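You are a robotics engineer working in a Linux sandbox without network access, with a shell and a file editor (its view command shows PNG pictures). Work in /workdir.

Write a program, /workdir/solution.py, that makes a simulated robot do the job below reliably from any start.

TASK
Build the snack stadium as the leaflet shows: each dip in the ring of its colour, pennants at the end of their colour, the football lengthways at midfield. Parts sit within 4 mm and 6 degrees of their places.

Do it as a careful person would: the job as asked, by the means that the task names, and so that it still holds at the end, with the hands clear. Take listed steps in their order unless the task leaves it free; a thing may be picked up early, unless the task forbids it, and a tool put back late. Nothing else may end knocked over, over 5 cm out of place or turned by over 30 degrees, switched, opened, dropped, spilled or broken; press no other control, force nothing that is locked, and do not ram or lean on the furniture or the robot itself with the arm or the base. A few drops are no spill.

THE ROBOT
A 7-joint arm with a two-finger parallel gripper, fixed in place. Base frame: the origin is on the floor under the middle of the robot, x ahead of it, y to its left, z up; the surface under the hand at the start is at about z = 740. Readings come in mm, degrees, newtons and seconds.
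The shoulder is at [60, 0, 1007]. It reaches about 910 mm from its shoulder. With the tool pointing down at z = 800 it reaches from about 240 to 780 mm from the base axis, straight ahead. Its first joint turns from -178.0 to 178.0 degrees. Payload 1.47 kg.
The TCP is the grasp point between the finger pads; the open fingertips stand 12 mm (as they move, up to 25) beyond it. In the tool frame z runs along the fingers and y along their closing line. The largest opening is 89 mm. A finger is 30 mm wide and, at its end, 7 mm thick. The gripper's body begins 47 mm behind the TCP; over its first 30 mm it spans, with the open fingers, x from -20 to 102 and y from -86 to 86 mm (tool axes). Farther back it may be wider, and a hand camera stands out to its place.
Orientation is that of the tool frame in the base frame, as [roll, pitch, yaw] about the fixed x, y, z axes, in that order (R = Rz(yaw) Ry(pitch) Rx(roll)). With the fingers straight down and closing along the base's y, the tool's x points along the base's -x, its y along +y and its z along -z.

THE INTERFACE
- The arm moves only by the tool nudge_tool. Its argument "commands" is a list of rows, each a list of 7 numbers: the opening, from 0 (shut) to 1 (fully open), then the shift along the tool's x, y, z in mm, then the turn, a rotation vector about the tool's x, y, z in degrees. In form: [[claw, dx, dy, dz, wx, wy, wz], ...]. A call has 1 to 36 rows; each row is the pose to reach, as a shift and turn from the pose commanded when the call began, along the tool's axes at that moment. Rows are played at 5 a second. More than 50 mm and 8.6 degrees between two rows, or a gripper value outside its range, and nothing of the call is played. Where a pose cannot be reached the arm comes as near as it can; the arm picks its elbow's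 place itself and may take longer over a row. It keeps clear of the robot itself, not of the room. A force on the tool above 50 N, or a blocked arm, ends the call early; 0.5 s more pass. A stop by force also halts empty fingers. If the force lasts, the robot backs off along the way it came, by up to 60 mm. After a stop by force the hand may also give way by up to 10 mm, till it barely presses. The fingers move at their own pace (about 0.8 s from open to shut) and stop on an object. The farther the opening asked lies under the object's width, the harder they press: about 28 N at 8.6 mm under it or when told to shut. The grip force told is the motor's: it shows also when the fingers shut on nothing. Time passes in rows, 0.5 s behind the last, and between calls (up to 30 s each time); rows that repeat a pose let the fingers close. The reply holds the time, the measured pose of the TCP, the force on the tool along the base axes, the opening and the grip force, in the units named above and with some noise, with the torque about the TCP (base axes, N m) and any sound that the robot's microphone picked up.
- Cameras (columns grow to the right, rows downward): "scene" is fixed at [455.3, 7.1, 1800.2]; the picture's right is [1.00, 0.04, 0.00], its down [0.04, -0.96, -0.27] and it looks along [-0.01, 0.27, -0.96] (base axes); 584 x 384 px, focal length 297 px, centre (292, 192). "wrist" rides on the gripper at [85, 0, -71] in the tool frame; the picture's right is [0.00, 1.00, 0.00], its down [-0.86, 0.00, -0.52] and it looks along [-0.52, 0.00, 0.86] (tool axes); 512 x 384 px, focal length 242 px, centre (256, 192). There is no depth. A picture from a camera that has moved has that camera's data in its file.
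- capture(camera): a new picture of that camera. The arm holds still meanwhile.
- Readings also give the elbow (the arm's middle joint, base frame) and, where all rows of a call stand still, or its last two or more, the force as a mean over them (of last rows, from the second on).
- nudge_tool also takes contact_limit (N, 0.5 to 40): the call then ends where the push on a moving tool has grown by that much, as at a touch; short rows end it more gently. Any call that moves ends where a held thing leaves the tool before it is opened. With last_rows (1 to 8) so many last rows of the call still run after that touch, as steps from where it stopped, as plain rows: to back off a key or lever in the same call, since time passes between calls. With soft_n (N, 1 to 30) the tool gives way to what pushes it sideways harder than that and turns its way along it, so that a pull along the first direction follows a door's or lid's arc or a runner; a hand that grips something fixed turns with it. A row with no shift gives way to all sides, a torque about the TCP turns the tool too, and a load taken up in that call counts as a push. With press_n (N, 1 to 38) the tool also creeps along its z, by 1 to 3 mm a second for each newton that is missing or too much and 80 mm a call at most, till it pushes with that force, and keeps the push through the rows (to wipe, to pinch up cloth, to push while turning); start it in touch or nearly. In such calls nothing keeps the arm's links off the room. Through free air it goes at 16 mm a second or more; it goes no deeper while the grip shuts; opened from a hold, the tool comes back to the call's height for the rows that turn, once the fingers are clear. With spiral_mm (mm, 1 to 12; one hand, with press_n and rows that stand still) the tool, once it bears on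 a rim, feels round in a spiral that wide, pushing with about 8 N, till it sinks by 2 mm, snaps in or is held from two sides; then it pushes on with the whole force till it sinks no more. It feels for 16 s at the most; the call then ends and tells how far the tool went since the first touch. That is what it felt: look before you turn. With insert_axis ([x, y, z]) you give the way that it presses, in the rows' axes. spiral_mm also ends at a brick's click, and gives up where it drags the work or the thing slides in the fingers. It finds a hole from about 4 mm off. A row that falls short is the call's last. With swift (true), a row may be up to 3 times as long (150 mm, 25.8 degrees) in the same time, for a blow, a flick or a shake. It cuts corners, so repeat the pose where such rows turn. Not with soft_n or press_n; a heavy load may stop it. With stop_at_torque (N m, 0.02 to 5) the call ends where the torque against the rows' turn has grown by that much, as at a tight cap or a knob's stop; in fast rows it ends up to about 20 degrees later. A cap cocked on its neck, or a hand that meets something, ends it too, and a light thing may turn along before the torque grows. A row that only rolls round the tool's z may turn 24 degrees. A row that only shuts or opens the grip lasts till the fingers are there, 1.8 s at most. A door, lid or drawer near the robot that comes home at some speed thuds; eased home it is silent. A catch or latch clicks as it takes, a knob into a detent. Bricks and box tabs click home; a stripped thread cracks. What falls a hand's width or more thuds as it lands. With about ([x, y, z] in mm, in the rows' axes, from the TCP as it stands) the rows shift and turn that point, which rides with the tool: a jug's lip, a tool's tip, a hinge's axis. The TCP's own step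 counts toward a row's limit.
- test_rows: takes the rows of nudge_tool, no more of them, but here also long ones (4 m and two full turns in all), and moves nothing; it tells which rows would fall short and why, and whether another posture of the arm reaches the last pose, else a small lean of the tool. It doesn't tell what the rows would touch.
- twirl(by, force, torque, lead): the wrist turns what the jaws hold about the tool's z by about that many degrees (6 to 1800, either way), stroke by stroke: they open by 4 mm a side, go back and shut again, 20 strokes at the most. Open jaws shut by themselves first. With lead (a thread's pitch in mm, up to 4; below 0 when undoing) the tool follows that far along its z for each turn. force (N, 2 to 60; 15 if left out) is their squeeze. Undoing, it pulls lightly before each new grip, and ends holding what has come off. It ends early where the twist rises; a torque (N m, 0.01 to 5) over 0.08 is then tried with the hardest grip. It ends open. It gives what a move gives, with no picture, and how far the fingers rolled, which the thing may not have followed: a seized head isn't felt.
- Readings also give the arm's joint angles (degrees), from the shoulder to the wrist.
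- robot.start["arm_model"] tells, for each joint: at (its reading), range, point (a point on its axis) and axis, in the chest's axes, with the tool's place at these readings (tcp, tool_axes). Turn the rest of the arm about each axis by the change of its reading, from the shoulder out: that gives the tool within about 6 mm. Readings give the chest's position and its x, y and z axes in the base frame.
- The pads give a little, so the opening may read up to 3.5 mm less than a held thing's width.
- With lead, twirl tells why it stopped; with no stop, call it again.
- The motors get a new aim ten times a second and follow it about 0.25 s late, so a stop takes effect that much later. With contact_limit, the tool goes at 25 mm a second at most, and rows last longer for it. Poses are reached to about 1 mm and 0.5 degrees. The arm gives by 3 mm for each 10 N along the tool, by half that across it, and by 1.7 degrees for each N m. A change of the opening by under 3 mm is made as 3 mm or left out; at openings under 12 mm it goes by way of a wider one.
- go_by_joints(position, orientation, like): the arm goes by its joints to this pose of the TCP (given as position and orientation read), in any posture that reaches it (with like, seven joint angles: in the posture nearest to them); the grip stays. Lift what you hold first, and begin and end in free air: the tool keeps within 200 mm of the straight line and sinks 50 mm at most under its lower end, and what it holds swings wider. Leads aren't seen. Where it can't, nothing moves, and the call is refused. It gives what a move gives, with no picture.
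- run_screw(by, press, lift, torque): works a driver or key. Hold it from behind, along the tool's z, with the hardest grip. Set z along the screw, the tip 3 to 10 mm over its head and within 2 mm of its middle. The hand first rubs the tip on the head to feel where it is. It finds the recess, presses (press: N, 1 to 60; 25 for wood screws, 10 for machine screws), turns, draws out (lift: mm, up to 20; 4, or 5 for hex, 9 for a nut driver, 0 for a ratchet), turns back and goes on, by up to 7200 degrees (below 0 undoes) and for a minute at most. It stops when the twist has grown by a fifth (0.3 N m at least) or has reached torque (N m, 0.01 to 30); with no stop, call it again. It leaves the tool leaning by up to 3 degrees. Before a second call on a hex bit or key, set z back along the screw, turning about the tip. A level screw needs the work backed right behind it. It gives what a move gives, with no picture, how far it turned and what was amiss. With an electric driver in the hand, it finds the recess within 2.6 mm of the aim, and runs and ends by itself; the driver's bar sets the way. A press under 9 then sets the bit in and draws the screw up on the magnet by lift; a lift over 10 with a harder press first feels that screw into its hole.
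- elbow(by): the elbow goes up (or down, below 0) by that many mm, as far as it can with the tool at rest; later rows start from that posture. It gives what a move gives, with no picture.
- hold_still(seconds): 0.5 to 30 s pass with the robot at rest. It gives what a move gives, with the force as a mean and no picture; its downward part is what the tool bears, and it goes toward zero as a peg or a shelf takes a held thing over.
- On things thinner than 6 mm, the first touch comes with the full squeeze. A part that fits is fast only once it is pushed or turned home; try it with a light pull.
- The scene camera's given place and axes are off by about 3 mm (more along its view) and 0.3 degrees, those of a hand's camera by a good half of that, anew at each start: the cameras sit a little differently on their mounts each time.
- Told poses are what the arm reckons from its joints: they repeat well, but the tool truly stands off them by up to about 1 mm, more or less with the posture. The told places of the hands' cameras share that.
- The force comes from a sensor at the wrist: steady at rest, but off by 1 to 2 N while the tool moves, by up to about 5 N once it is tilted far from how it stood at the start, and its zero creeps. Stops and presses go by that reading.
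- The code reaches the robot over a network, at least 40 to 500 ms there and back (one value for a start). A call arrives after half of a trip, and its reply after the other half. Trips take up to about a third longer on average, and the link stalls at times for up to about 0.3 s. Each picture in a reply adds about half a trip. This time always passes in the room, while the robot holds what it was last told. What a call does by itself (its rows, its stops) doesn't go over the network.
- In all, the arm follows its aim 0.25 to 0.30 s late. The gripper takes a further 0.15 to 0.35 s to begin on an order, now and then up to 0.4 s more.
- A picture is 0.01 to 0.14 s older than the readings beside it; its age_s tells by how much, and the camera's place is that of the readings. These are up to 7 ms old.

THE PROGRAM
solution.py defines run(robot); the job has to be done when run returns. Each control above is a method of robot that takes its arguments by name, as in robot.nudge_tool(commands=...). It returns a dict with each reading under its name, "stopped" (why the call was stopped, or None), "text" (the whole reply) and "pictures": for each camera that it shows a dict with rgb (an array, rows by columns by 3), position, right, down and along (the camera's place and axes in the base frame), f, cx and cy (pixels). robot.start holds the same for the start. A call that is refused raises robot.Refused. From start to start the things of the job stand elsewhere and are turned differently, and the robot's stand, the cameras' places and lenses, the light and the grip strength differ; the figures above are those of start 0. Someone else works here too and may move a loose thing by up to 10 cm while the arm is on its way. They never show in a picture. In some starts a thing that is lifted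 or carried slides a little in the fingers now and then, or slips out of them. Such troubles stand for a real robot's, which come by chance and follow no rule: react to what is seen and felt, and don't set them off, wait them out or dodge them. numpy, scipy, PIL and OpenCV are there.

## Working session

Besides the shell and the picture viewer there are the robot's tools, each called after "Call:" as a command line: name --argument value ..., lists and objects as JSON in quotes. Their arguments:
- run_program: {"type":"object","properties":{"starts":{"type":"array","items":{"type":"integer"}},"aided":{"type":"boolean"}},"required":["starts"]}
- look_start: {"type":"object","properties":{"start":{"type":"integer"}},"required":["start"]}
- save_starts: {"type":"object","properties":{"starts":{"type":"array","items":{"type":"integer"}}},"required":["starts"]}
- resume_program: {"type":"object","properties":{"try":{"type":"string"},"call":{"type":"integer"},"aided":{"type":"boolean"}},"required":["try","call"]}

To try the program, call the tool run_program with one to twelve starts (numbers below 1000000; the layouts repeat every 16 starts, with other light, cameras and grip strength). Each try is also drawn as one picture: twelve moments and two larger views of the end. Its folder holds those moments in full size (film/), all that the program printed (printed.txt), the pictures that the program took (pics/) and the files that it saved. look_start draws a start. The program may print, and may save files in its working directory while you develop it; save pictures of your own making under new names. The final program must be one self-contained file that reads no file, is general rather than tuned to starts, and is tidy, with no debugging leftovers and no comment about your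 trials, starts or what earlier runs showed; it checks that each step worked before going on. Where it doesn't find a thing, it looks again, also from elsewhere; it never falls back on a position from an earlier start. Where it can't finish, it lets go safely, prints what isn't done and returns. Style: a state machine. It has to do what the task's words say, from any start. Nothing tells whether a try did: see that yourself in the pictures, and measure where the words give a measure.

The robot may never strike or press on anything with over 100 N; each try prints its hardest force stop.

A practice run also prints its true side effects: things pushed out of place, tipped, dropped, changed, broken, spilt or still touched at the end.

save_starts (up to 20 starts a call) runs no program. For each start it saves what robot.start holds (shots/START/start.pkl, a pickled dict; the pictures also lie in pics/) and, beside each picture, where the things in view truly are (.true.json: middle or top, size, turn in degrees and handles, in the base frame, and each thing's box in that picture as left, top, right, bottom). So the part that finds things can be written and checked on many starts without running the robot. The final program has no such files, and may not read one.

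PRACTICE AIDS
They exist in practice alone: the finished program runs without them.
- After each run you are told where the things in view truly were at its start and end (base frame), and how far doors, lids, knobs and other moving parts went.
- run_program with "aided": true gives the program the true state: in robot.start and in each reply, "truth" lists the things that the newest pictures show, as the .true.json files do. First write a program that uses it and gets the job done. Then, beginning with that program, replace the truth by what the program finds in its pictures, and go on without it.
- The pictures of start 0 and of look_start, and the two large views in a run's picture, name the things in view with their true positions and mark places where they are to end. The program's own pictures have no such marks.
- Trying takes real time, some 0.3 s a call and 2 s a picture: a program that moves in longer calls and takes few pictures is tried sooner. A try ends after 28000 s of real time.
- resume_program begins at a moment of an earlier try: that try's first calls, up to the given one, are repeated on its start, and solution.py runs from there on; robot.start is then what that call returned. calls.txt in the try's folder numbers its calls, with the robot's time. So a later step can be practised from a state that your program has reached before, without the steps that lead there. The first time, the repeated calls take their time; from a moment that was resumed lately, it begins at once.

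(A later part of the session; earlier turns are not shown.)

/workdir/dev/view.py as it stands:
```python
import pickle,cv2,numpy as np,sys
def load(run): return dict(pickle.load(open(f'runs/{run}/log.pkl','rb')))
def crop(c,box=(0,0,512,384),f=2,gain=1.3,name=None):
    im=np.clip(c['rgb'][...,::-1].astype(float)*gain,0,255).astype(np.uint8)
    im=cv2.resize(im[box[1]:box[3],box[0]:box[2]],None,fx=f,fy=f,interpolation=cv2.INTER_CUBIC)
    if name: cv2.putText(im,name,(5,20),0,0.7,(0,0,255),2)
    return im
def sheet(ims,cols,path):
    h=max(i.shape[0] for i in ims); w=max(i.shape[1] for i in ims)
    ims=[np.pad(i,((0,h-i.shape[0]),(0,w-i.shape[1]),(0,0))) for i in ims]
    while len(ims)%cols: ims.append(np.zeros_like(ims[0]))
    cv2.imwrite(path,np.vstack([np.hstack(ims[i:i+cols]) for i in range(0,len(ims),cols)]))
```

View /workdir/tmp/a.png

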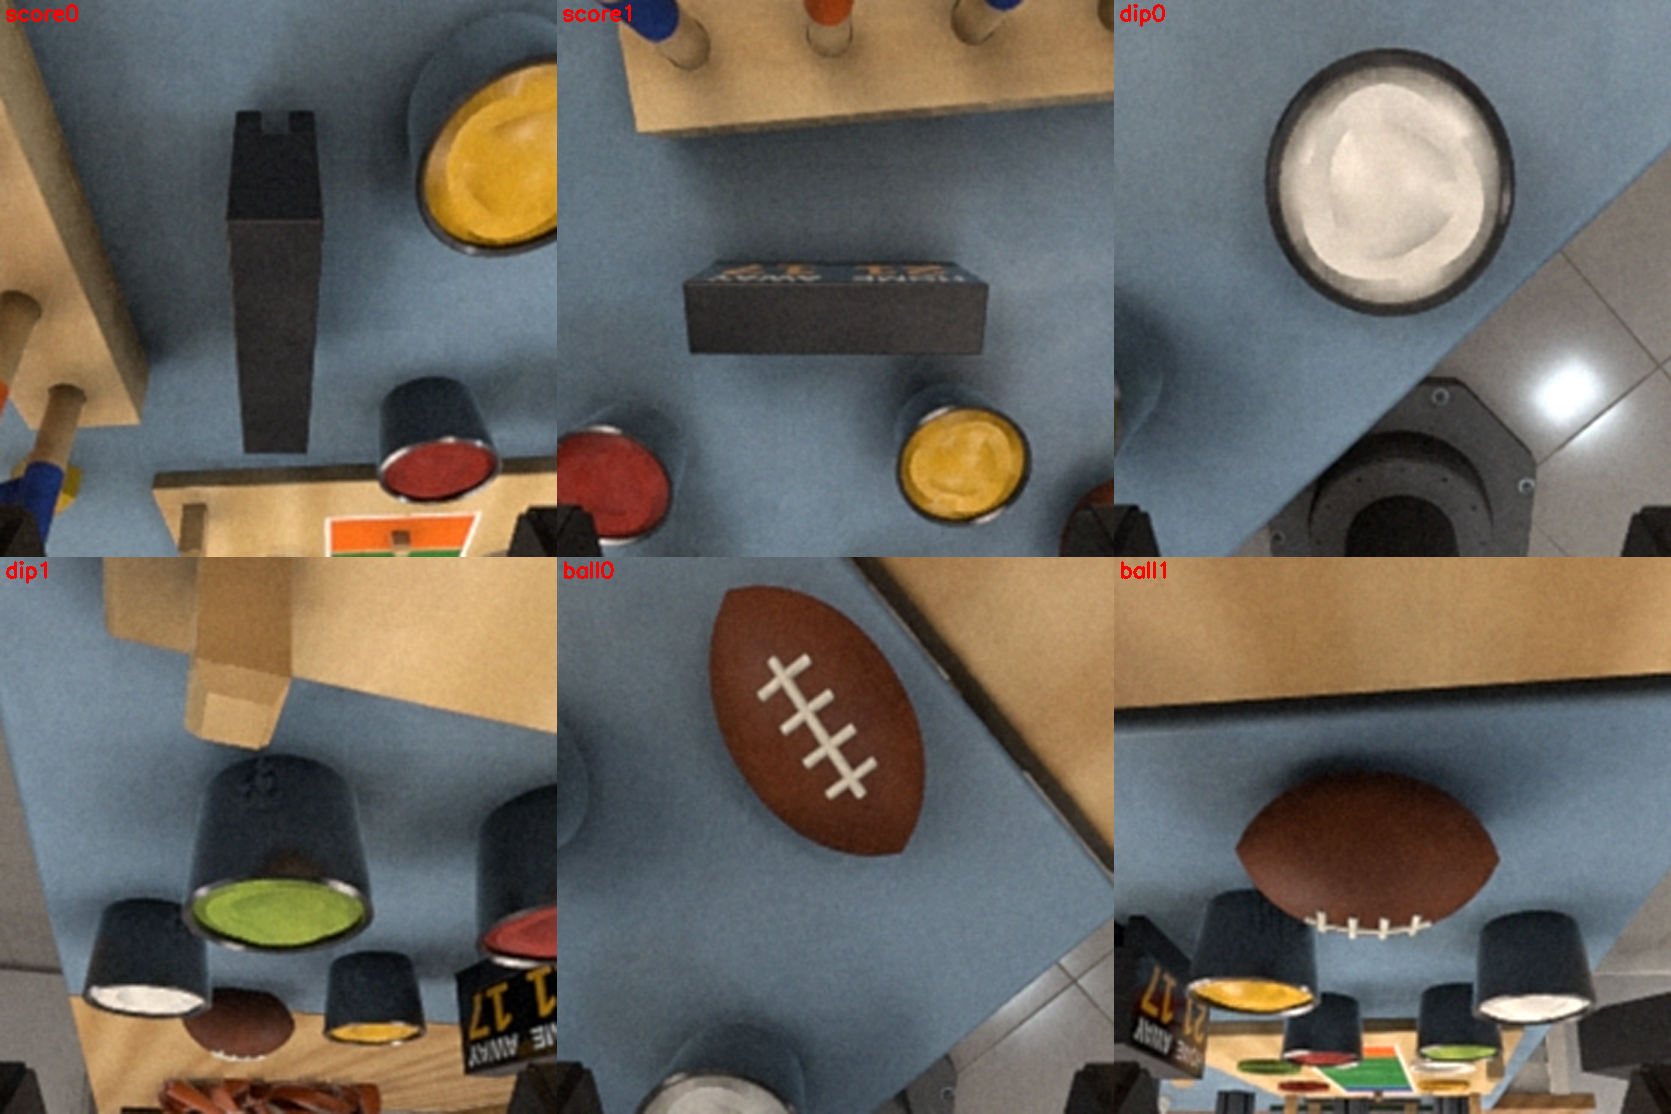

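View /workdir/tmp/b.png

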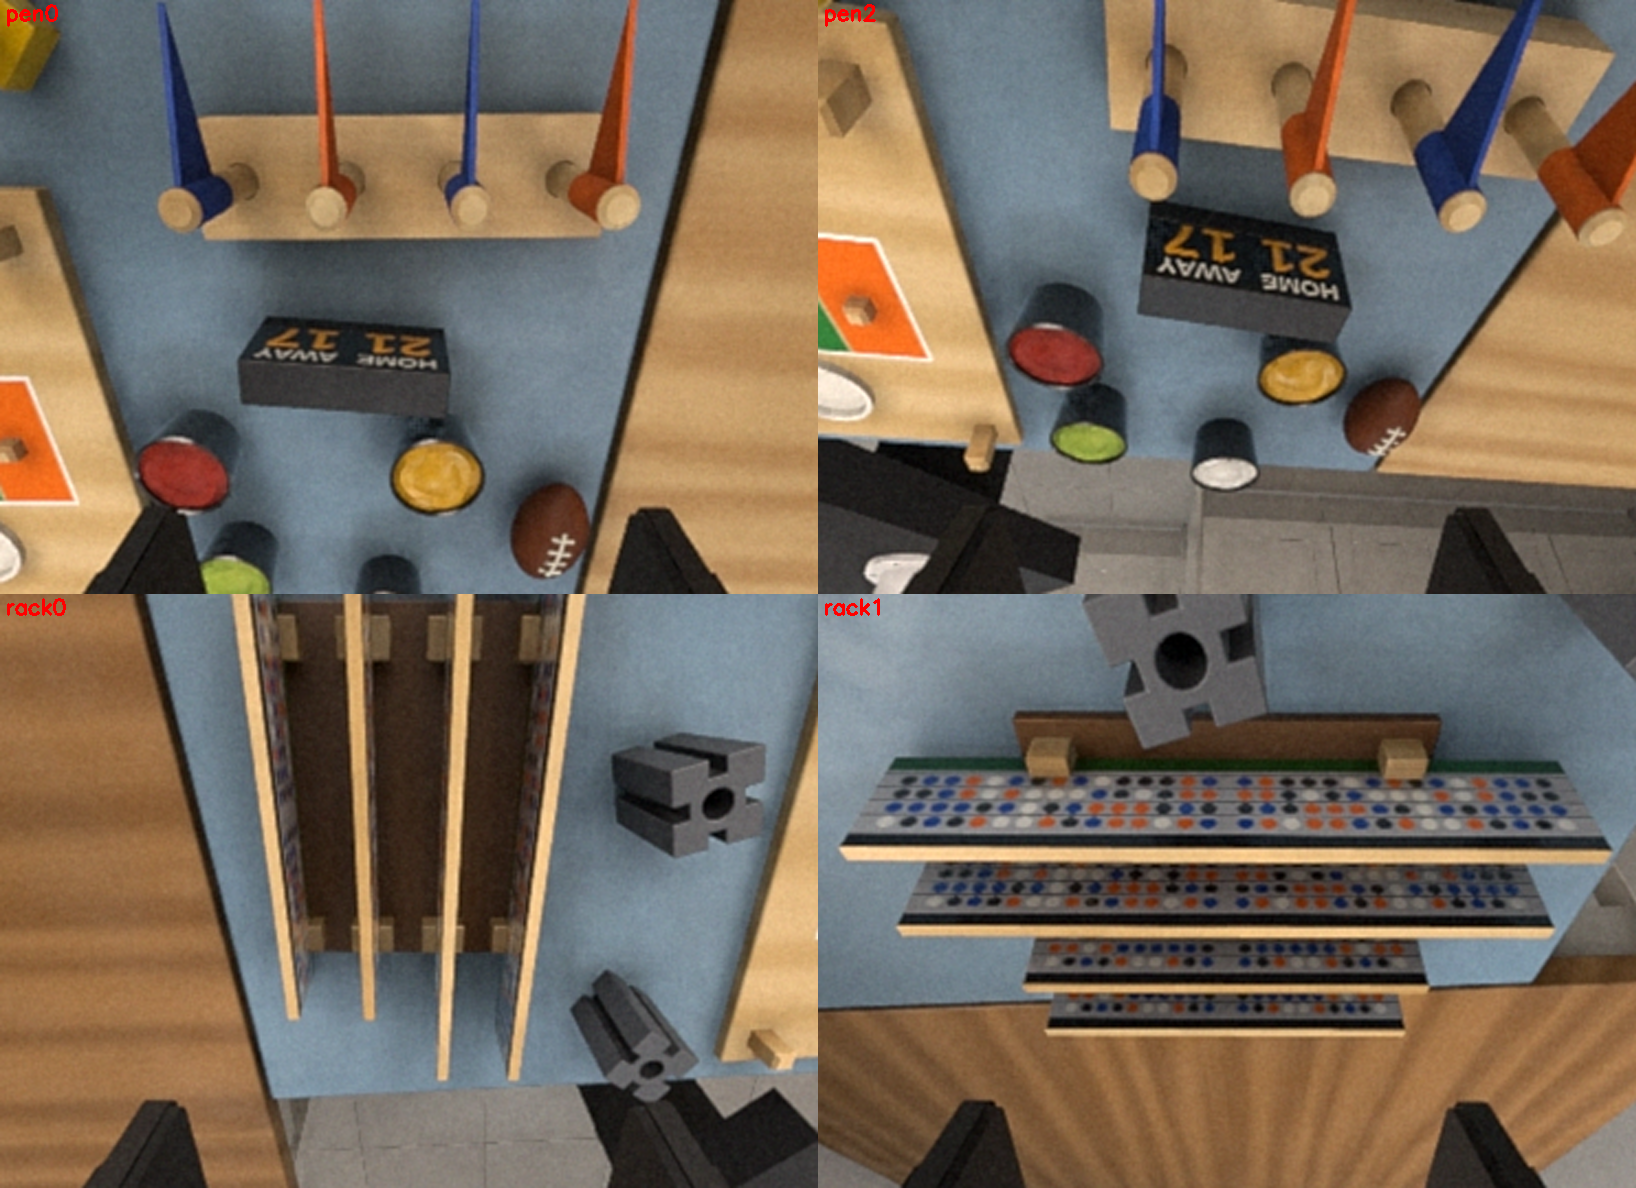

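```bash
cd /workdir; cat > dev/g0.py <<'EOF'
"""measurement helpers (development only)"""
import numpy as np, cv2, pickle
from scipy.spatial.transform import Rotation as Rot
from scipy.spatial import ConvexHull
from scipy.ndimage import map_coordinates
def frame(p=(0,0,0),yaw=0,R=None):
    T=np.eye(4); T[:3,3]=p; T[:3,:3]=Rot.from_euler('z',yaw,degrees=True).as_matrix() if R is None else R; return T
def twist(v): return frame(v[:3],R=Rot.from_rotvec(v[3:],degrees=True).as_matrix())
def ap(T,p): return np.asarray(p,float)@T[:3,:3].T+T[:3,3]
inv=np.linalg.inv
class Pic:
    def __init__(s,c):
        s.c=c; s.rgb=c['rgb']; s.T0=frame(c['position'],R=Rot.from_matrix(np.c_[c['right'],c['down'],c['along']]).as_matrix()); s.T=s.T0.copy()
        s.f=c['f']; s.cc=np.array([c['cx'],c['cy']])-.5
        s.im=cv2.GaussianBlur(s.rgb.astype(np.float32),(0,0),0.6)
    def proj(s,p,T=None):
        q=ap(inv(s.T if T is None else T),p); return q[...,:2]/q[...,2:]*s.f+s.cc
    def rect(s,T,xr,yr,res):
        X,Y=np.meshgrid(np.arange(xr[0],xr[1],res),np.arange(yr[1],yr[0],-res))
        uv=s.proj(ap(T,np.stack([X,Y,0*X],-1))).astype(np.float32)
        return cv2.remap(s.rgb,uv[...,0],uv[...,1],cv2.INTER_CUBIC)
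class Shape:
    def __init__(s): s.P=[]; s.D=[]; s.lathes=[]; s.blocks=[]
    def line(s,a,b,n=8):
        a=np.array(a,float);b=np.array(b,float); t=np.linspace(.15,.85,n)[:,None]
        s.P.append(a+(b-a)*t); s.D.append(np.tile((b-a)/np.linalg.norm(b-a),(n,1)))
    def loop(s,pts,n=8):
        for a,b in zip(pts,np.roll(pts,-1,0)): s.line(a,b,n)
    def circle(s,c,r,n=48):
        a=np.arange(n)*2*np.pi/n
        s.P.append(np.c_[r*np.cos(a),r*np.sin(a),0*a]+c); s.D.append(np.c_[-np.sin(a),np.cos(a),0*a])
    def block(s,v):
        e=ConvexHull(v).equations; s.blocks.append(np.unique(e.round(5),axis=0))
    def loft(s,a,b,solid=True,n=8):
        s.loop(a,n); s.loop(b,n)
        for p,q in zip(a,b): s.line(p,q,n)
        if solid: s.block(np.r_[a,b])
    def box(s,c,hx,hy,z0,z1,n=8,edges=True):
        a=rect(c,hx,hy,z0);b=rect(c,hx,hy,z1)
        s.loft(a,b,n=n) if edges else s.block(np.r_[a,b])
    def lathe(s,T,r,z,solid=True):
        r=np.array(r,float);z=np.array(z,float); s.lathes.append((T,r,z))
        a=np.arange(16)*np.pi/8
        if solid: s.block(ap(T,np.concatenate([np.c_[ri*np.cos(a),ri*np.sin(a),0*a+zi] for ri,zi in zip(r,z)])))
    def contour(s,eye):
        P=list(s.P);D=list(s.D)
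        for T,r,z in s.lathes:
            e=ap(inv(T),eye)
            n=6 if len(r)==2 else 1
            t=((np.arange(n)+.5)/n)[None]
            rr=(r[:-1,None]+np.diff(r)[:,None]*t).ravel(); zz=(z[:-1,None]+np.diff(z)[:,None]*t).ravel(); k=np.repeat(np.diff(r)/np.diff(z),n)
            c=(rr+k*(e[2]-zz))/np.hypot(e[0],e[1]); c=np.where(abs(c)<1,c,np.nan)
            for sg in(1,-1):
                a=np.arctan2(e[1],e[0])+sg*np.arccos(c); p=np.c_[rr*np.cos(a),rr*np.sin(a),zz]
                d=np.cross(np.c_[np.cos(a),np.sin(a),-k],e-p); d/=np.linalg.norm(d,axis=1)[:,None]
                P.append(ap(T,p)); D.append(d@T[:3,:3].T)
        return np.concatenate(P),np.concatenate(D)
    def visible(s,P,eye,shrink=.15):
        ok=np.isfinite(P[:,0])
        for e in s.blocks:
            a=P@e[:,:3].T+e[:,3]+shrink; b=eye@e[:,:3].T+e[:,3]+shrink
            with np.errstate(all='ignore'):
                t=a/(a-b)
                t0=np.where(a>b,t,-1).max(1); t1=np.where(a<b,t,2).min(1)
            ok&=~(np.maximum(t0,0)<np.minimum(t1,1))
        return ok
def rect(c,hx,hy,z): return np.array([[c[0]+a*hx,c[1]+b*hy,z] for a,b in((1,1),(-1,1),(-1,-1),(1,-1))],float)
def match(pic,uv,nrm,reach,thr=3):
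    k=np.arange(-reach-1,reach+1.01,.5)
    q=(uv[:,None]+nrm[:,None]*k[None,:,None]).astype(np.float32)
    tn=np.c_[-nrm[:,1],nrm[:,0]].astype(np.float32)[:,None]
    prof=sum(cv2.remap(pic.im,(q+tn*o)[...,0],(q+tn*o)[...,1],cv2.INTER_CUBIC) for o in(-1,0,1))/3
    g=np.linalg.norm(prof[:,2:]-prof[:,:-2],axis=2); kk=k[1:-1]
    pk=(g[:,1:-1]>=g[:,2:])&(g[:,1:-1]>g[:,:-2])
    sc=np.where(pk,g[:,1:-1]*np.exp(-.5*(kk[1:-1]/reach)**2*2),0); i=sc.argmax(1)+1; j=np.arange(len(g))
    a,b,c=g[j,i-1],g[j,i],g[j,i+1]
    off=kk[i]+.25*(a-c)/np.minimum(a-2*b+c,-1e-6)
    return off,np.where((sc.max(1)>0)&(b>thr),b,0)
def fingers(uv): 
    u,v=uv.T; return ~((u>3)&(u<508)&(v>3)&(v<365))|((v>226)&(abs(u-256)>85))
def bundle(build,par,free,items,reaches=(4,3,2,1.5,1.5,1.2),prior={}):
    """build(par)->list of (shape,T,pic,camT)"""
    par=dict(par)
    def geo(par):
        out=[]
        for sh,T,pic,C in build(par,items):
            eye=ap(inv(T),C[:3,3]); P,D=sh.contour(eye); out.append((pic,pic.proj(ap(T,P),C),pic.proj(ap(T,P+D*.1),C),sh,P,eye))
        return out
    for reach in reaches:
        G=geo(par); M=[]
        for pic,uv,uv2,sh,P,eye in G:
            t=uv2-uv; ln=np.linalg.norm(t,axis=1); t/=ln[:,None]; n=np.c_[-t[:,1],t[:,0]]
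            ok=sh.visible(P,eye)&~fingers(uv)&(ln>0.02)
            off,st=match(pic,uv[ok],n[ok],reach); M.append((ok,n[ok],off,st,uv[ok]))
        r=np.concatenate([m[2] for m in M]); w0=np.concatenate([np.minimum(m[3]/15,1) for m in M])
        J=[]
        for k in free:
            p=dict(par); p[k]+=.01
            J.append(np.concatenate([((g[1][m[0]]-m[4])*m[1]).sum(1)/.01 for g,m in zip(geo(p),M)]))
        J=np.nan_to_num(np.array(J).T); d=np.zeros(len(free))
        for _ in range(8):
            w=w0/(1+((r-J@d)/(reach*.3))**2)**2
            H=J.T@(J*w[:,None])+np.eye(len(free))*.02; d=np.linalg.solve(H,J.T@(w*r))
        for k,x in zip(free,d): par[k]+=x
    sd=np.sqrt(np.diag(np.linalg.inv(H)))*.3
    e=r-J@d
    print('median res %.2f n %d'%(np.median(abs(e[w0>.5])),len(e)),' '.join('%s=%.2f(%.2f)'%(k,par[k],s) for k,s in zip(free,sd) if not k.startswith('_')))
    return par
def overlay(build,par,items,f=4,pad=12,maxs=640):
    ims=[]
    for sh,T,pic,C in build(par,items):
        eye=ap(inv(T),C[:3,3]); P,D=sh.contour(eye); ok=sh.visible(P,eye); uv=pic.proj(ap(T,P[ok]),C); uv=uv[~fingers(uv)]
        lo=np.maximum(uv.min(0)-pad,0).astype(int); hi=(uv.max(0)+pad).astype(int)
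        k=min(f*2,maxs/(hi-lo).max())
        im=np.clip(pic.rgb[lo[1]:hi[1],lo[0]:hi[0],::-1]*1.4,0,255).astype(np.uint8); im=cv2.resize(im,None,fx=k,fy=k,interpolation=cv2.INTER_CUBIC)
        for u in (uv-lo+.5)*k-.5: cv2.circle(im,tuple(np.round(u).astype(int)),1,(255,0,255),-1)
        ims.append(im)
    return ims
EOF
cat > dev/m1.py <<'EOF'
import sys; sys.path.insert(0,'dev')
from g0 import *; from view import load,sheet
L={k:Pic(v) for k,v in load('004_start0').items()}
im=L['board0'].rect(frame((363,322,752),-45),(-180,180),(-140,140),.25)[...,::-1].copy()
for x in range(-180,181,20): cv2.putText(im,str(x),(int((x+180)*4),12),0,.4,(0,0,255)); cv2.line(im,(int((x+180)*4),0),(int((x+180)*4),1120),(0,0,0),1)
for y in range(-140,141,20): cv2.putText(im,str(y),(0,int((140-y)*4)),0,.4,(0,0,255)); cv2.line(im,(0,int((140-y)*4)),(1440,int((140-y)*4)),(0,0,0),1)
cv2.imwrite('tmp/a.png',im)
EOF
python3 dev/m1.py
```

```text
(no output)
```

View /workdir/tmp/a.png

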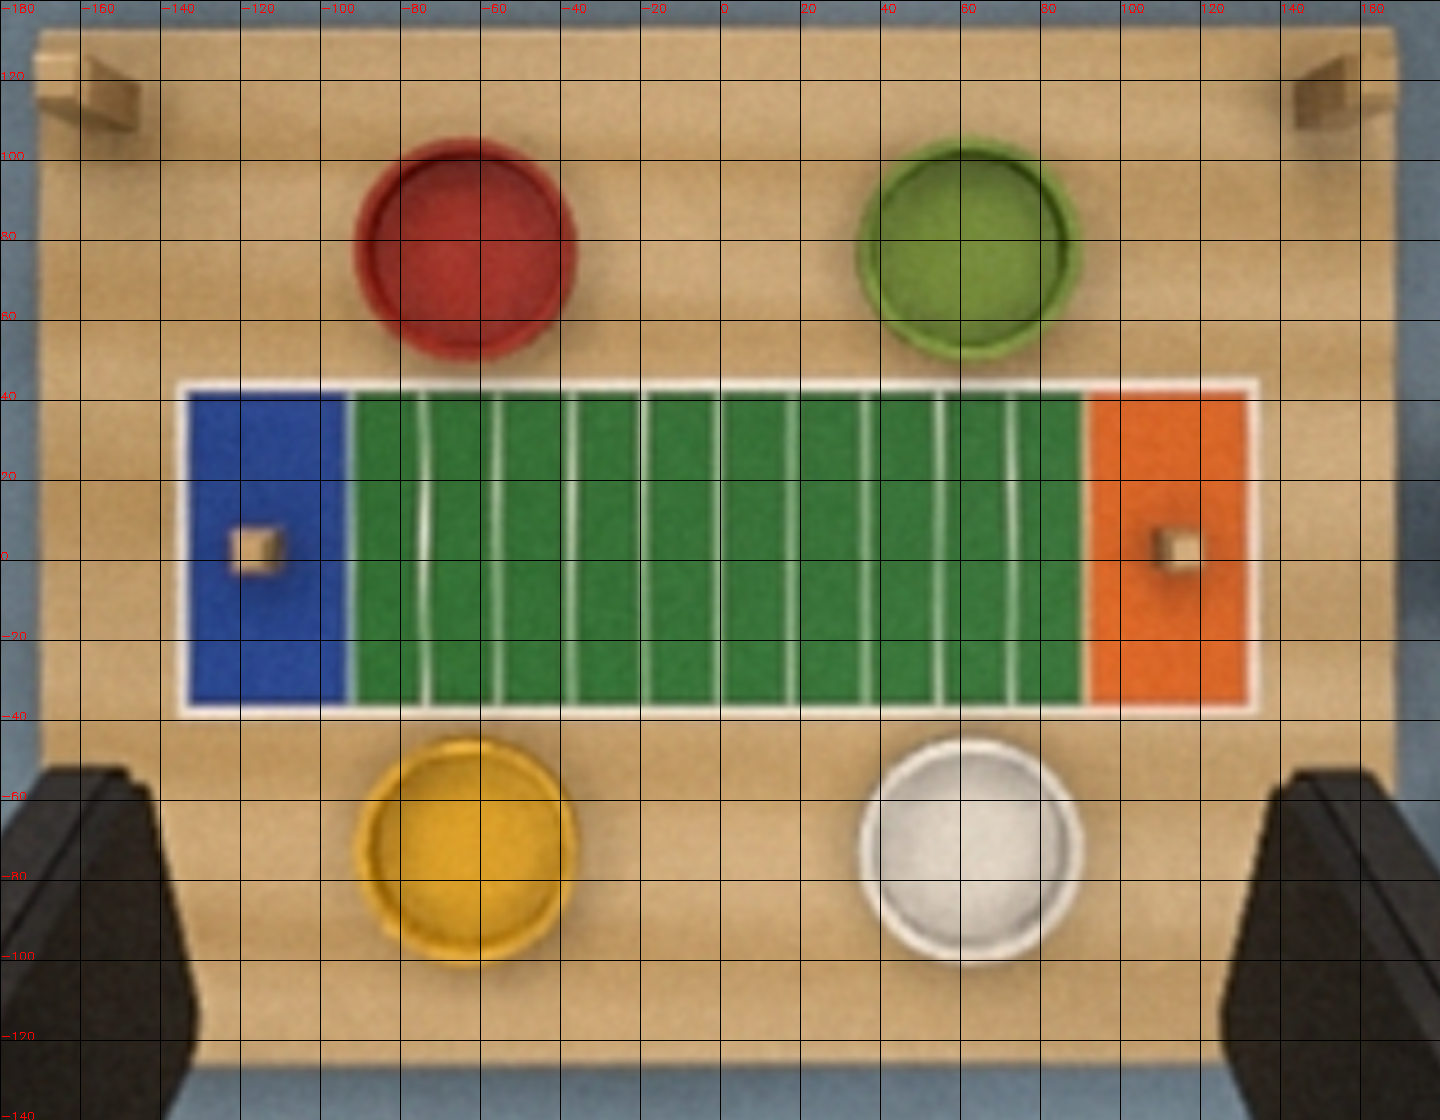

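```bash
cd /workdir; cat > dev/m1.py <<'EOF'
import sys; sys.path.insert(0,'dev')
from g0 import *; from view import load,sheet
L={k:Pic(v) for k,v in load('004_start0').items()}
def board(p):
    s=Shape(); h=p['h']
    s.loop(rect((0,0),170,130,h),30); s.box((0,0),170,130,0,h,edges=False)
    s.loop(rect((0,0),p['fx'],p['fy'],h+p['fz']),30)
    for a in(1,-1):
        for b in(1,-1):
            c=(a*p['px'],b*p['py']); s.loft(rect(c,p['pw'],p['pw'],h),rect(c,p['pw'],p['pw'],p['pz'])); s.loft(rect(c,p['pw'],p['pw'],p['pz']),rect(c,p['pt'],p['pt'],p['ph']),n=4)
            c=(a*p['rx'],b*p['ry'],p['rz']); s.circle(c,p['ro']); s.circle(c,p['ri'])
        c=(a*p['gx'],0); s.loft(rect(c,p['gw'],p['gw'],h),rect(c,p['gw'],p['gw'],p['gz']),n=4); s.loft(rect(c,p['gw'],p['gw'],p['gz']),rect(c,p['gt'],p['gt'],p['gh']),n=4)
    return s
def cam(p,pic): return pic.T0@twist([p['c%d'%i] for i in range(6)])
def build(p,items):
    s=board(p)
    return [(s,frame((p['x']+p.get('_x'+n,0),p['y']+p.get('_y'+n,0),740+p.get('_z'+n,0)),p['a']),L[n],cam(p,L[n])) for n in items]
if __name__=='__main__':
    p=dict(x=363,y=322,a=-45,h=12,fx=132.5,fy=39.5,fz=0,px=150,py=110,pw=6,pz=37,pt=4.5,ph=42,rx=62,ry=74,rz=18,ro=27.5,ri=24,gx=112,gw=5,gz=21,gt=3.5,gh=24,**{'c%d'%i:0 for i in range(6)})
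    items=['board0','board1','board2']
    C=['c%d'%i for i in range(6)]
    p=bundle(build,p,['x','y','a']+C,items)
    items+=['peg0','peg1','gpeg0','gpeg1','ring0','ring1','goal0','dip1']
    p=bundle(build,p,['x','y','a']+C+'h fx fy rx ry rz ro ri'.split(),items)
    ex=[]
    for n in items:
        for k in 'xyz': p['_'+k+n]=0; ex.append('_'+k+n)
    p=bundle(build,p,ex,items,(2,1.5))
    print({n:[round(p['_'+k+n],2) for k in 'xyz'] for n in items})
    p=bundle(build,p,ex+'fx fy fz rx ry rz ro ri px py pw pz pt ph gx gw gz gt gh'.split(),items,(3,2,2,1.5,1.5))
    print({n:[round(p['_'+k+n],2) for k in 'xyz'] for n in items})
    pickle.dump(p,open('tmp/board.pkl','wb'))
    ims=overlay(build,p,['peg0','peg1','gpeg0','gpeg1'],maxs=2200)
    def cut(n,pt,r=32):
        sh,T,pic,Cm=build(p,[n])[0]; eye=ap(inv(T),Cm[:3,3]); P,D=sh.contour(eye); uv=pic.proj(ap(T,P[sh.visible(P,eye)]),Cm)
        lo=(pic.proj(ap(T,pt),Cm)-r).astype(int); im=cv2.resize(pic.rgb[lo[1]:lo[1]+2*r,lo[0]:lo[0]+2*r,::-1],None,fx=6,fy=6,interpolation=cv2.INTER_CUBIC)
        for u in (uv-lo+.5)*6-.5: cv2.circle(im,tuple(np.round(u).astype(int)),1,(255,0,255),-1)
        return im
    sheet([cut('peg0',(-150,-110,28)),cut('peg1',(-150,-110,28)),cut('gpeg0',(-112,0,18)),cut('gpeg1',(-112,0,18))],4,'tmp/a.png')
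EOF
python3 dev/m1.py
```

```text
median res 0.25 n 3206 x=364.47(0.02) y=323.43(0.02) a=-37.78(1.03) c0=-3.46(0.66) c1=0.41(0.17) c2=-0.06(0.04) c3=-0.15(0.02) c4=0.73(0.12) c5=-7.06(1.03)
median res 0.19 n 5730 x=364.51(0.01) y=323.48(0.01) a=-37.91(0.01) c0=-3.73(0.07) c1=0.68(0.06) c2=1.56(0.03) c3=-0.08(0.01) c4=0.77(0.01) c5=-6.92(0.01) h=9.74(0.05) fx=132.69(0.03) fy=39.40(0.03) rx=61.90(0.02) ry=73.88(0.02) rz=16.96(0.07) ro=27.39(0.02) ri=24.33(0.02)
median res 0.19 n 5732 
{'board0': [np.float64(0.06), np.float64(0.01), np.float64(-0.04)], 'board1': [np.float64(-0.02), np.float64(0.05), np.float64(0.03)], 'board2': [np.float64(-0.03), np.float64(-0.0), np.float64(0.02)], 'peg0': [np.float64(0.25), np.float64(-0.2), np.float64(0.15)], 'peg1': [np.float64(-0.27), np.float64(-0.18), np.float64(-0.04)], 'gpeg0': [np.float64(0.21), np.float64(-0.52), np.float64(-0.22)], 'gpeg1': [np.float64(0.32), np.float64(0.13), np.float64(0.55)], 'ring0': [np.float64(0.03), np.float64(0.03), np.float64(-0.25)], 'ring1': [np.float64(-0.36), np.float64(0.07), np.float64(-0.03)], 'goal0': [np.float64(0.72), np.float64(-0.84), np.float64(-1.83)], 'dip1': [np.float64(-0.22), np.float64(-0.14), np.float64(0.59)]}
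median res 0.17 n 5839 fx=132.87(0.06) fy=39.43(0.04) fz=0.14(0.12) rx=62.11(0.03) ry=74.15(0.03) rz=16.28(0.09) ro=27.51(0.02) ri=24.45(0.02) px=150.67(0.04) py=110.43(0.04) pw=6.08(0.02) pz=36.51(0.08) pt=4.31(0.03) ph=40.39(0.09) gx=113.78(0.06) gw=5.13(0.03) gz=17.82(0.22) gt=3.59(0.05) gh=21.71(0.15)
{'board0': [np.float64(0.0), np.float64(-0.04), np.float64(-0.45)], 'board1': [np.float64(-0.07), np.float64(0.12), np.float64(-0.45)], 'board2': [np.float64(0.09), np.float64(-0.06), np.float64(-0.61)], 'peg0': [np.float64(0.38), np.float64(-0.13), np.float64(1.81)], 'peg1': [np.float64(0.76), np.float64(-0.55), np.float64(0.04)], 'gpeg0': [np.float64(0.34), np.float64(-0.79), np.float64(-0.21)], 'gpeg1': [np.float64(0.55), np.float64(-0.29), np.float64(1.49)], 'ring0': [np.float64(-0.0), np.float64(0.85), np.float64(-1.03)], 'ring1': [np.float64(-2.13), np.float64(-0.57), np.float64(-0.76)], 'goal0': [np.float64(0.02), np.float64(-0.71), np.float64(-0.96)], 'dip1': [np.float64(-0.32), np.float64(0.53), np.float64(0.8)]}
```

View /workdir/tmp/a.png

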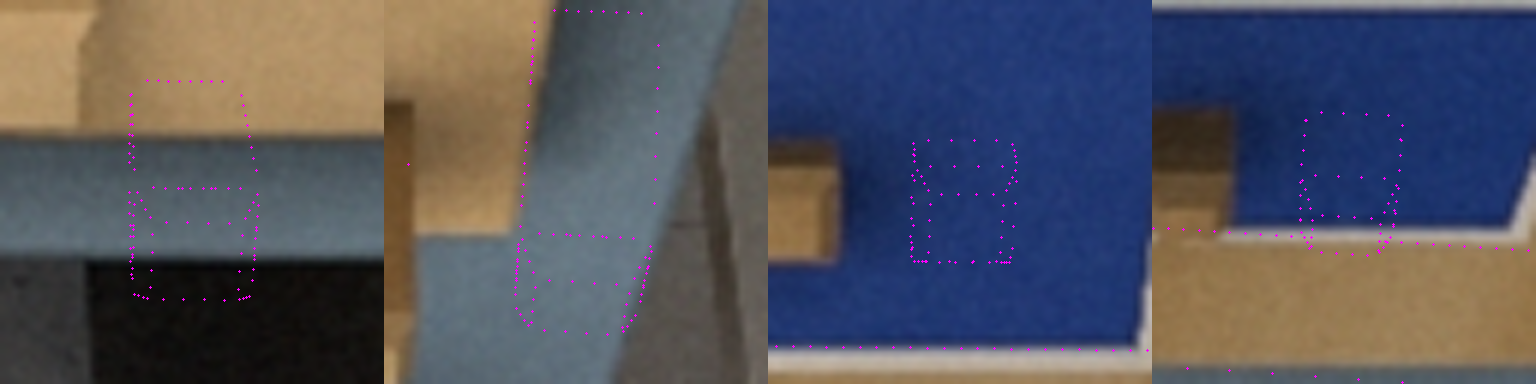

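```bash
cd /workdir; python3 - <<'EOF'
import re
s=open('dev/g0.py').read()
s=s.replace("H=J.T@(J*w[:,None])+np.eye(len(free))*.02; d=np.linalg.solve(H,J.T@(w*r))",
"pw=np.array([1/prior[k][1]**2 if k in prior else .02 for k in free]); pe=np.array([prior[k][0]-par[k] if k in prior else 0 for k in free])\n            H=J.T@(J*w[:,None])+np.diag(pw); d=np.linalg.solve(H,J.T@(w*r)+pw*pe)")
open('dev/g0.py','w').write(s)
s=open('dev/m1.py').read()
s=s.replace("p=bundle(build,p,['x','y','a']+C,items)","pr={k:(0,1 if i<3 else .05) for i,k in enumerate(C)}; p=bundle(build,p,['x','y','a']+C,items,prior=pr)")
s=s.replace("ro ri'.split(),items)","ro ri'.split(),items,prior=pr)")
s=s.replace("p=bundle(build,p,ex,items,(2,1.5))","pr={k:(0,.2) for k in ex}; p=bundle(build,p,ex,items,(2,1.5),prior=pr)").replace("(3,2,2,1.5,1.5))","(3,2,2,1.5,1.5),prior=pr)").replace("round(p['_'+k+n],2)","round(float(p['_'+k+n]),2)")
open('dev/m1.py','w').write(s)
EOF
python3 dev/m1.py
```

```text
median res 0.26 n 3205 x=364.44(0.02) y=323.46(0.02) a=-44.88(0.02) c0=0.65(0.08) c1=0.93(0.08) c2=-0.08(0.04) c3=-0.03(0.01) c4=0.00(0.01) c5=-0.00(0.01)
median res 0.31 n 5793 x=364.17(0.01) y=323.24(0.01) a=-44.65(0.01) c0=-0.59(0.03) c1=0.70(0.02) c2=0.17(0.02) c3=-0.06(0.00) c4=0.16(0.01) c5=-0.16(0.01) h=11.00(0.03) fx=132.81(0.02) fy=39.69(0.02) rx=61.82(0.01) ry=74.24(0.02) rz=17.54(0.02) ro=27.56(0.01) ri=24.41(0.01)
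median res 0.26 n 5797 
{'board0': [0.15, 0.23, -0.03], 'board1': [0.4, 0.42, 0.05], 'board2': [0.11, 0.05, -0.01], 'peg0': [-0.13, -0.14, -0.04], 'peg1': [-0.16, 0.15, 0.09], 'gpeg0': [-0.01, -0.06, 0.02], 'gpeg1': [-0.06, -0.13, -0.01], 'ring0': [-0.07, 0.01, 0.01], 'ring1': [-0.04, 0.07, 0.09], 'goal0': [-0.05, 0.05, -0.0], 'dip1': [0.02, -0.03, 0.03]}
median res 0.18 n 5943 fx=132.48(0.04) fy=39.50(0.02) fz=0.92(0.05) rx=61.97(0.01) ry=74.15(0.02) rz=17.55(0.03) ro=27.52(0.01) ri=24.38(0.01) px=150.38(0.02) py=110.43(0.02) pw=6.09(0.01) pz=38.44(0.03) pt=4.26(0.02) ph=41.65(0.03) gx=112.85(0.03) gw=5.04(0.01) gz=21.03(0.05) gt=3.14(0.02) gh=23.98(0.05)
{'board0': [0.13, 0.2, -0.05], 'board1': [0.38, 0.48, -0.03], 'board2': [0.1, 0.05, -0.09], 'peg0': [-0.06, -0.29, -0.05], 'peg1': [0.33, 0.21, -0.02], 'gpeg0': [0.08, -0.16, 0.12], 'gpeg1': [0.07, -0.29, 0.02], 'ring0': [-0.21, 0.07, 0.06], 'ring1': [-0.56, -0.01, -0.07], 'goal0': [-0.14, 0.14, -0.02], 'dip1': [-0.01, -0.18, 0.08]}
```

View /workdir/tmp/a.png

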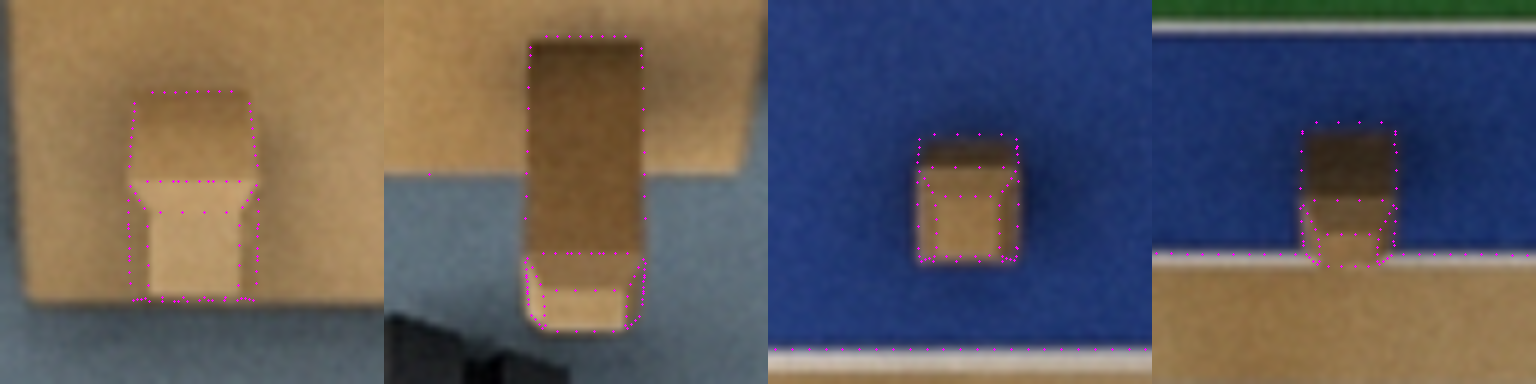

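```bash
cd /workdir; cat > dev/m2.py <<'EOF'
import sys; sys.path.insert(0,'dev')
from g0 import *; from view import load,sheet
L={k:Pic(v) for k,v in load('004_start0').items()}
bp=pickle.load(open('tmp/board.pkl','rb')); CT=twist([bp['c%d'%i] for i in range(6)])
def mk(shape):
    def build(p,items):
        s=shape(p)
        return [(s,frame((p['x']+p.get('_x'+n,0),p['y']+p.get('_y'+n,0),739.6+p.get('_z'+n,0)),p['a']),L[n],L[n].T0@CT) for n in items]
    return build
def run(shape,p,items,dims,first=(5,4,3,2),a=True):
    b=mk(shape); base=['x','y']+(['a'] if a else [])
    p=bundle(b,p,base,items,first)
    ex=['_'+k+n for n in items for k in 'xyz']; p.update({k:0 for k in ex})
    p=bundle(b,p,base+ex+dims.split(),items,(4,3,2,2,1.5,1.5,1.2),prior={k:(0,.15) for k in ex})
    return p,overlay(b,p,items,maxs=420)
def tower(p):
    s=Shape(); w,g,d=p['w'],p['g'],p['d']
    q=np.array([(w,-w),(w,-g),(d,-g),(d,g),(w,g)]); o=np.concatenate([q@np.array([[np.cos(t),np.sin(t)],[-np.sin(t),np.cos(t)]]) for t in np.arange(4)*np.pi/2])
    s.loft(np.c_[o,0*o[:,0]],np.c_[o,0*o[:,0]+p['h']],False,5); s.box((0,0),d,d,0,p['h'],edges=False)
    for a in(1,-1):
        for b in(1,-1): s.box((a*(w+g)/2,b*(w+g)/2),(w-g)/2,(w-g)/2,0,p['h'],edges=False)
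    s.circle((0,0,p['h']),p['r']); return s
def goal(p):
    s=Shape(); s.box((0,0),p['b'],p['b'],0,p['bh']); s.box((0,0),p['s'],p['s'],p['bh'],p['c0z']); s.box((0,0),p['cx'],p['cy'],p['c0z'],p['c1z'])
    for b in(1,-1): s.lathe(frame((0,b*p['uy'],0)),[p['ur']]*2,[p['c1z'],p['h']]); s.circle((0,b*p['uy'],p['h']),p['ur'],10)
    return s
def score(p):
    s=Shape(); o=np.array([(p['w'],0),(p['w'],p['h']),(-p['w'],p['h']),(-p['w'],0),(-p['g'],0),(-p['g'],p['d']),(p['g'],p['d']),(p['g'],0)])
    s.loft(np.c_[0*o[:,0]+p['l'],o],np.c_[0*o[:,0]-p['l'],o],False); s.box((0,0),p['l'],p['w'],p['d'],p['h'],edges=False)
    for b in(1,-1): s.box((0,b*(p['w']+p['g'])/2),p['l'],(p['w']-p['g'])/2,0,p['d'],edges=False)
    return s
def dip(p):
    s=Shape(); s.lathe(np.eye(4),[p['r0'],p['r1']],[0,p['h']]); s.circle((0,0,0),p['r0']); s.circle((0,0,p['h']),p['r1']); s.circle((0,0,p['h']),p['ri']); return s
def ball(p):
    s=Shape(); z=np.linspace(-1,1,25)*.98; r=p['r']*(1-abs(z)**p['e'])**p['q']
    s.lathe(frame((0,0,p['h']),R=Rot.from_euler('y',90,degrees=True).as_matrix()),r,z*p['l'],solid=False); return s
def pen(p):
    s=Shape()
    s.box((0,0),p['hl'],p['hw'],0,p['hh'])
    for i in range(4):
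        x=(i-1.5)*p['sp']; T=frame((x,0,0)); s.lathe(T,[p['r']]*2,[p['hh'],p['z0']]); s.lathe(T,[p['rs']]*2,[p['z0'],p['z1']]); s.circle((x,0,p['z1']),p['rs'],12); s.circle((x,0,p['h']),p['rt'],12); s.circle((x,0,p['z0']),p['rs'],12)
        o=np.array([(6,p['z0']),(p['fl'],p['fz']),(6,p['z1'])]); s.loft(np.c_[0*o[:,0]+x+p['t'],o],np.c_[0*o[:,0]+x-p['t'],o])
    return s
if __name__=='__main__':
    ims=[]
    p,i=run(tower,dict(x=129,y=438,a=-80,w=18,g=3.7,d=11,h=75,r=6.2),['tower0','tower1'],'w g d r'); ims+=i
    p,i=run(goal,dict(x=618,y=333,a=0,b=14,bh=16,s=5,c0z=64,c1z=74,cx=7,cy=32,uy=29,ur=3,h=105),['goal0','goal1','goal2','goal3'],'b bh s c0z c1z cx cy uy ur h'); ims+=i
    p,i=run(score,dict(x=618,y=152,a=131,w=11,l=45,h=54,g=4,d=14),['score0','score1','pen0','goal1'],'w l h g d'); ims+=i[:2]
    p,i=run(dip,dict(x=464,y=106,a=0,r0=22,r1=25,ri=23,h=36),['dip1','pen0','ball1'],'r0 r1 ri h',a=False); ims+=i[:1]
    p,i=run(dip,dict(x=509,y=20,a=0,r0=22,r1=25,ri=23,h=36),['dip0','dip1','ball1'],'r0 r1 ri h',a=False); ims+=i[:1]
    p,i=run(ball,dict(x=613,y=-8,a=36,r=21,l=35,h=20,e=2,q=.7),['ball0','ball1','ball2'],'r l h e q',(12,8,5,3)); ims+=i[:2]
    sheet(ims,4,'tmp/a.png')
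EOF
python3 dev/m2.py
```

```text
median res 0.34 n 349 x=129.40(0.02) y=437.95(0.02) a=-80.52(0.07)
median res 0.20 n 351 x=129.40(0.04) y=437.93(0.04) a=-80.63(0.07) w=18.02(0.02) g=3.54(0.03) d=10.99(0.04) r=6.40(0.02)
median res 0.55 n 803 x=618.03(0.02) y=331.68(0.02) a=1.01(0.06)
median res 0.25 n 786 x=617.69(0.04) y=332.01(0.04) a=0.45(0.05) b=13.72(0.03) bh=16.89(0.07) s=4.40(0.03) c0z=60.17(0.08) c1z=70.95(0.09) cx=5.73(0.03) cy=30.75(0.06) uy=28.90(0.04) ur=3.04(0.02) h=103.97(0.06)
median res 0.44 n 305 x=618.45(0.03) y=151.92(0.03) a=131.23(0.05)
median res 0.16 n 304 x=618.30(0.04) y=152.11(0.04) a=131.39(0.06) w=10.76(0.03) l=44.81(0.04) h=53.21(0.07) g=3.72(0.05) d=13.74(0.13)
median res 0.64 n 329 x=462.96(0.07) y=107.56(0.06)
median res 0.36 n 333 x=464.21(0.08) y=106.20(0.06) r0=19.66(0.09) r1=23.53(0.05) ri=23.55(0.06) h=36.44(0.05)
median res 1.09 n 362 x=509.47(0.03) y=20.50(0.03)
median res 0.22 n 361 x=509.45(0.05) y=20.49(0.05) r0=19.30(0.11) r1=25.16(0.03) ri=22.20(0.03) h=35.03(0.07)
median res 0.95 n 124 x=617.17(0.05) y=-8.98(0.05) a=33.27(0.21)
median res 0.12 n 124 x=617.53(0.05) y=-8.03(0.05) a=35.65(0.15) r=21.69(0.05) l=35.74(0.20) h=17.23(0.07) e=2.23(0.06) q=0.73(0.03)
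```

View /workdir/tmp/a.png

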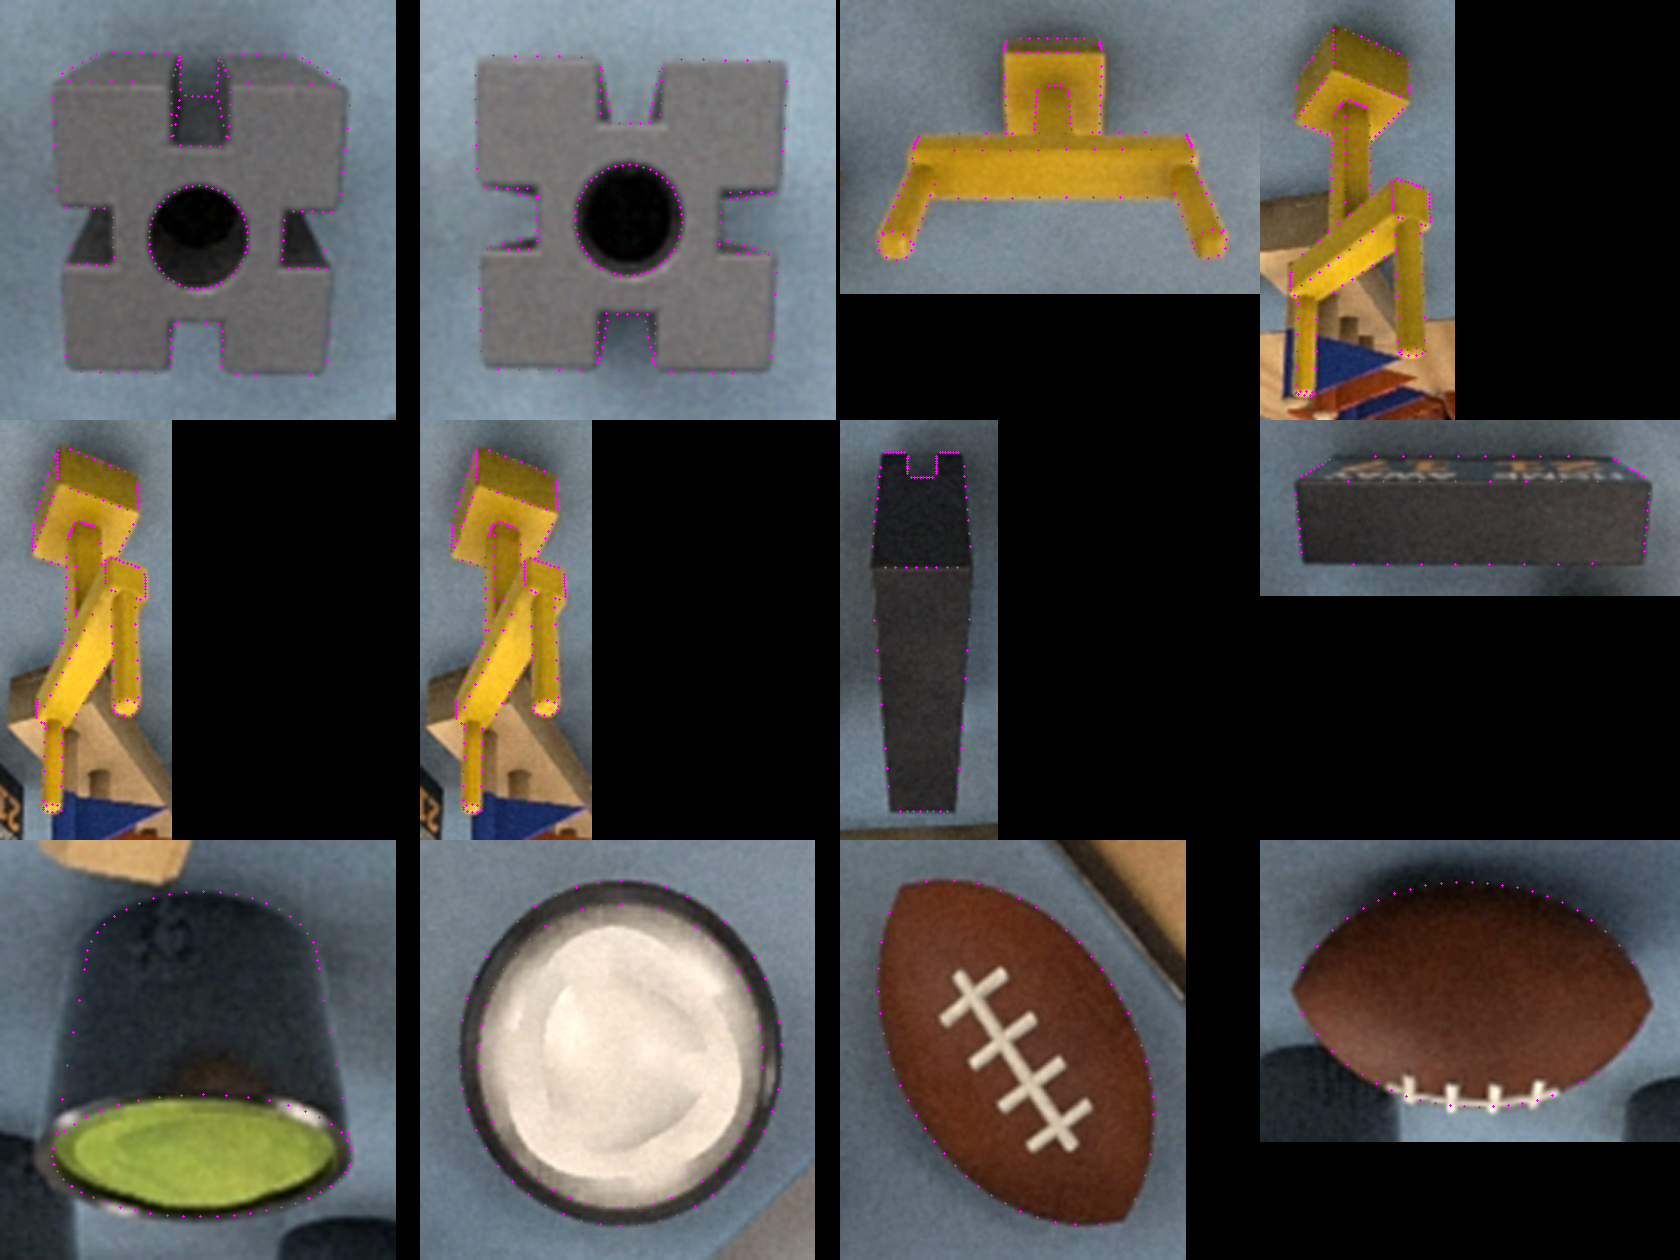

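```bash
cd /workdir; cat > dev/m3.py <<'EOF'
import sys; sys.path.insert(0,'dev')
from m2 import *
def tri(obs):
    A=np.zeros((3,3));b=np.zeros(3)
    for n,(u,v) in obs:
        pic=L[n];C=pic.T0@CT; d=C[:3,:3]@np.r_[(np.array([u,v])-pic.cc)/pic.f,1]; d/=np.linalg.norm(d); M=np.eye(3)-np.outer(d,d); A+=M;b+=M@C[:3,3]
    return np.linalg.solve(A,b)
q=lambda x,y:(70+x/2.2,y/2.2)
for a,b in [((180,210),(1152-818,175)),((325,207),(1312-818,195)),((468,205),(1463-818,210)),((618,206),(1602-818,228)),((204,238),(1112-818,128)),((600,115),(1612-818,53))]:
    print(tri([('pen0',q(*a)),('pen2',q(*b))]).round(1))
from view import crop
R=load('004_start0'); sheet([crop(R[n],(70,0,442,270),2.2,name=n) for n in ['pen1','rack2']],2,'tmp/a.png')
EOF
python3 dev/m3.py
```

```text
[646.3 235.  832.6]
[676.9 206.  833.9]
[707.  177.8 834.7]
[737.1 147.1 833.6]
[618.9 232.5 769.5]
[759.9 157.2 777.9]
```

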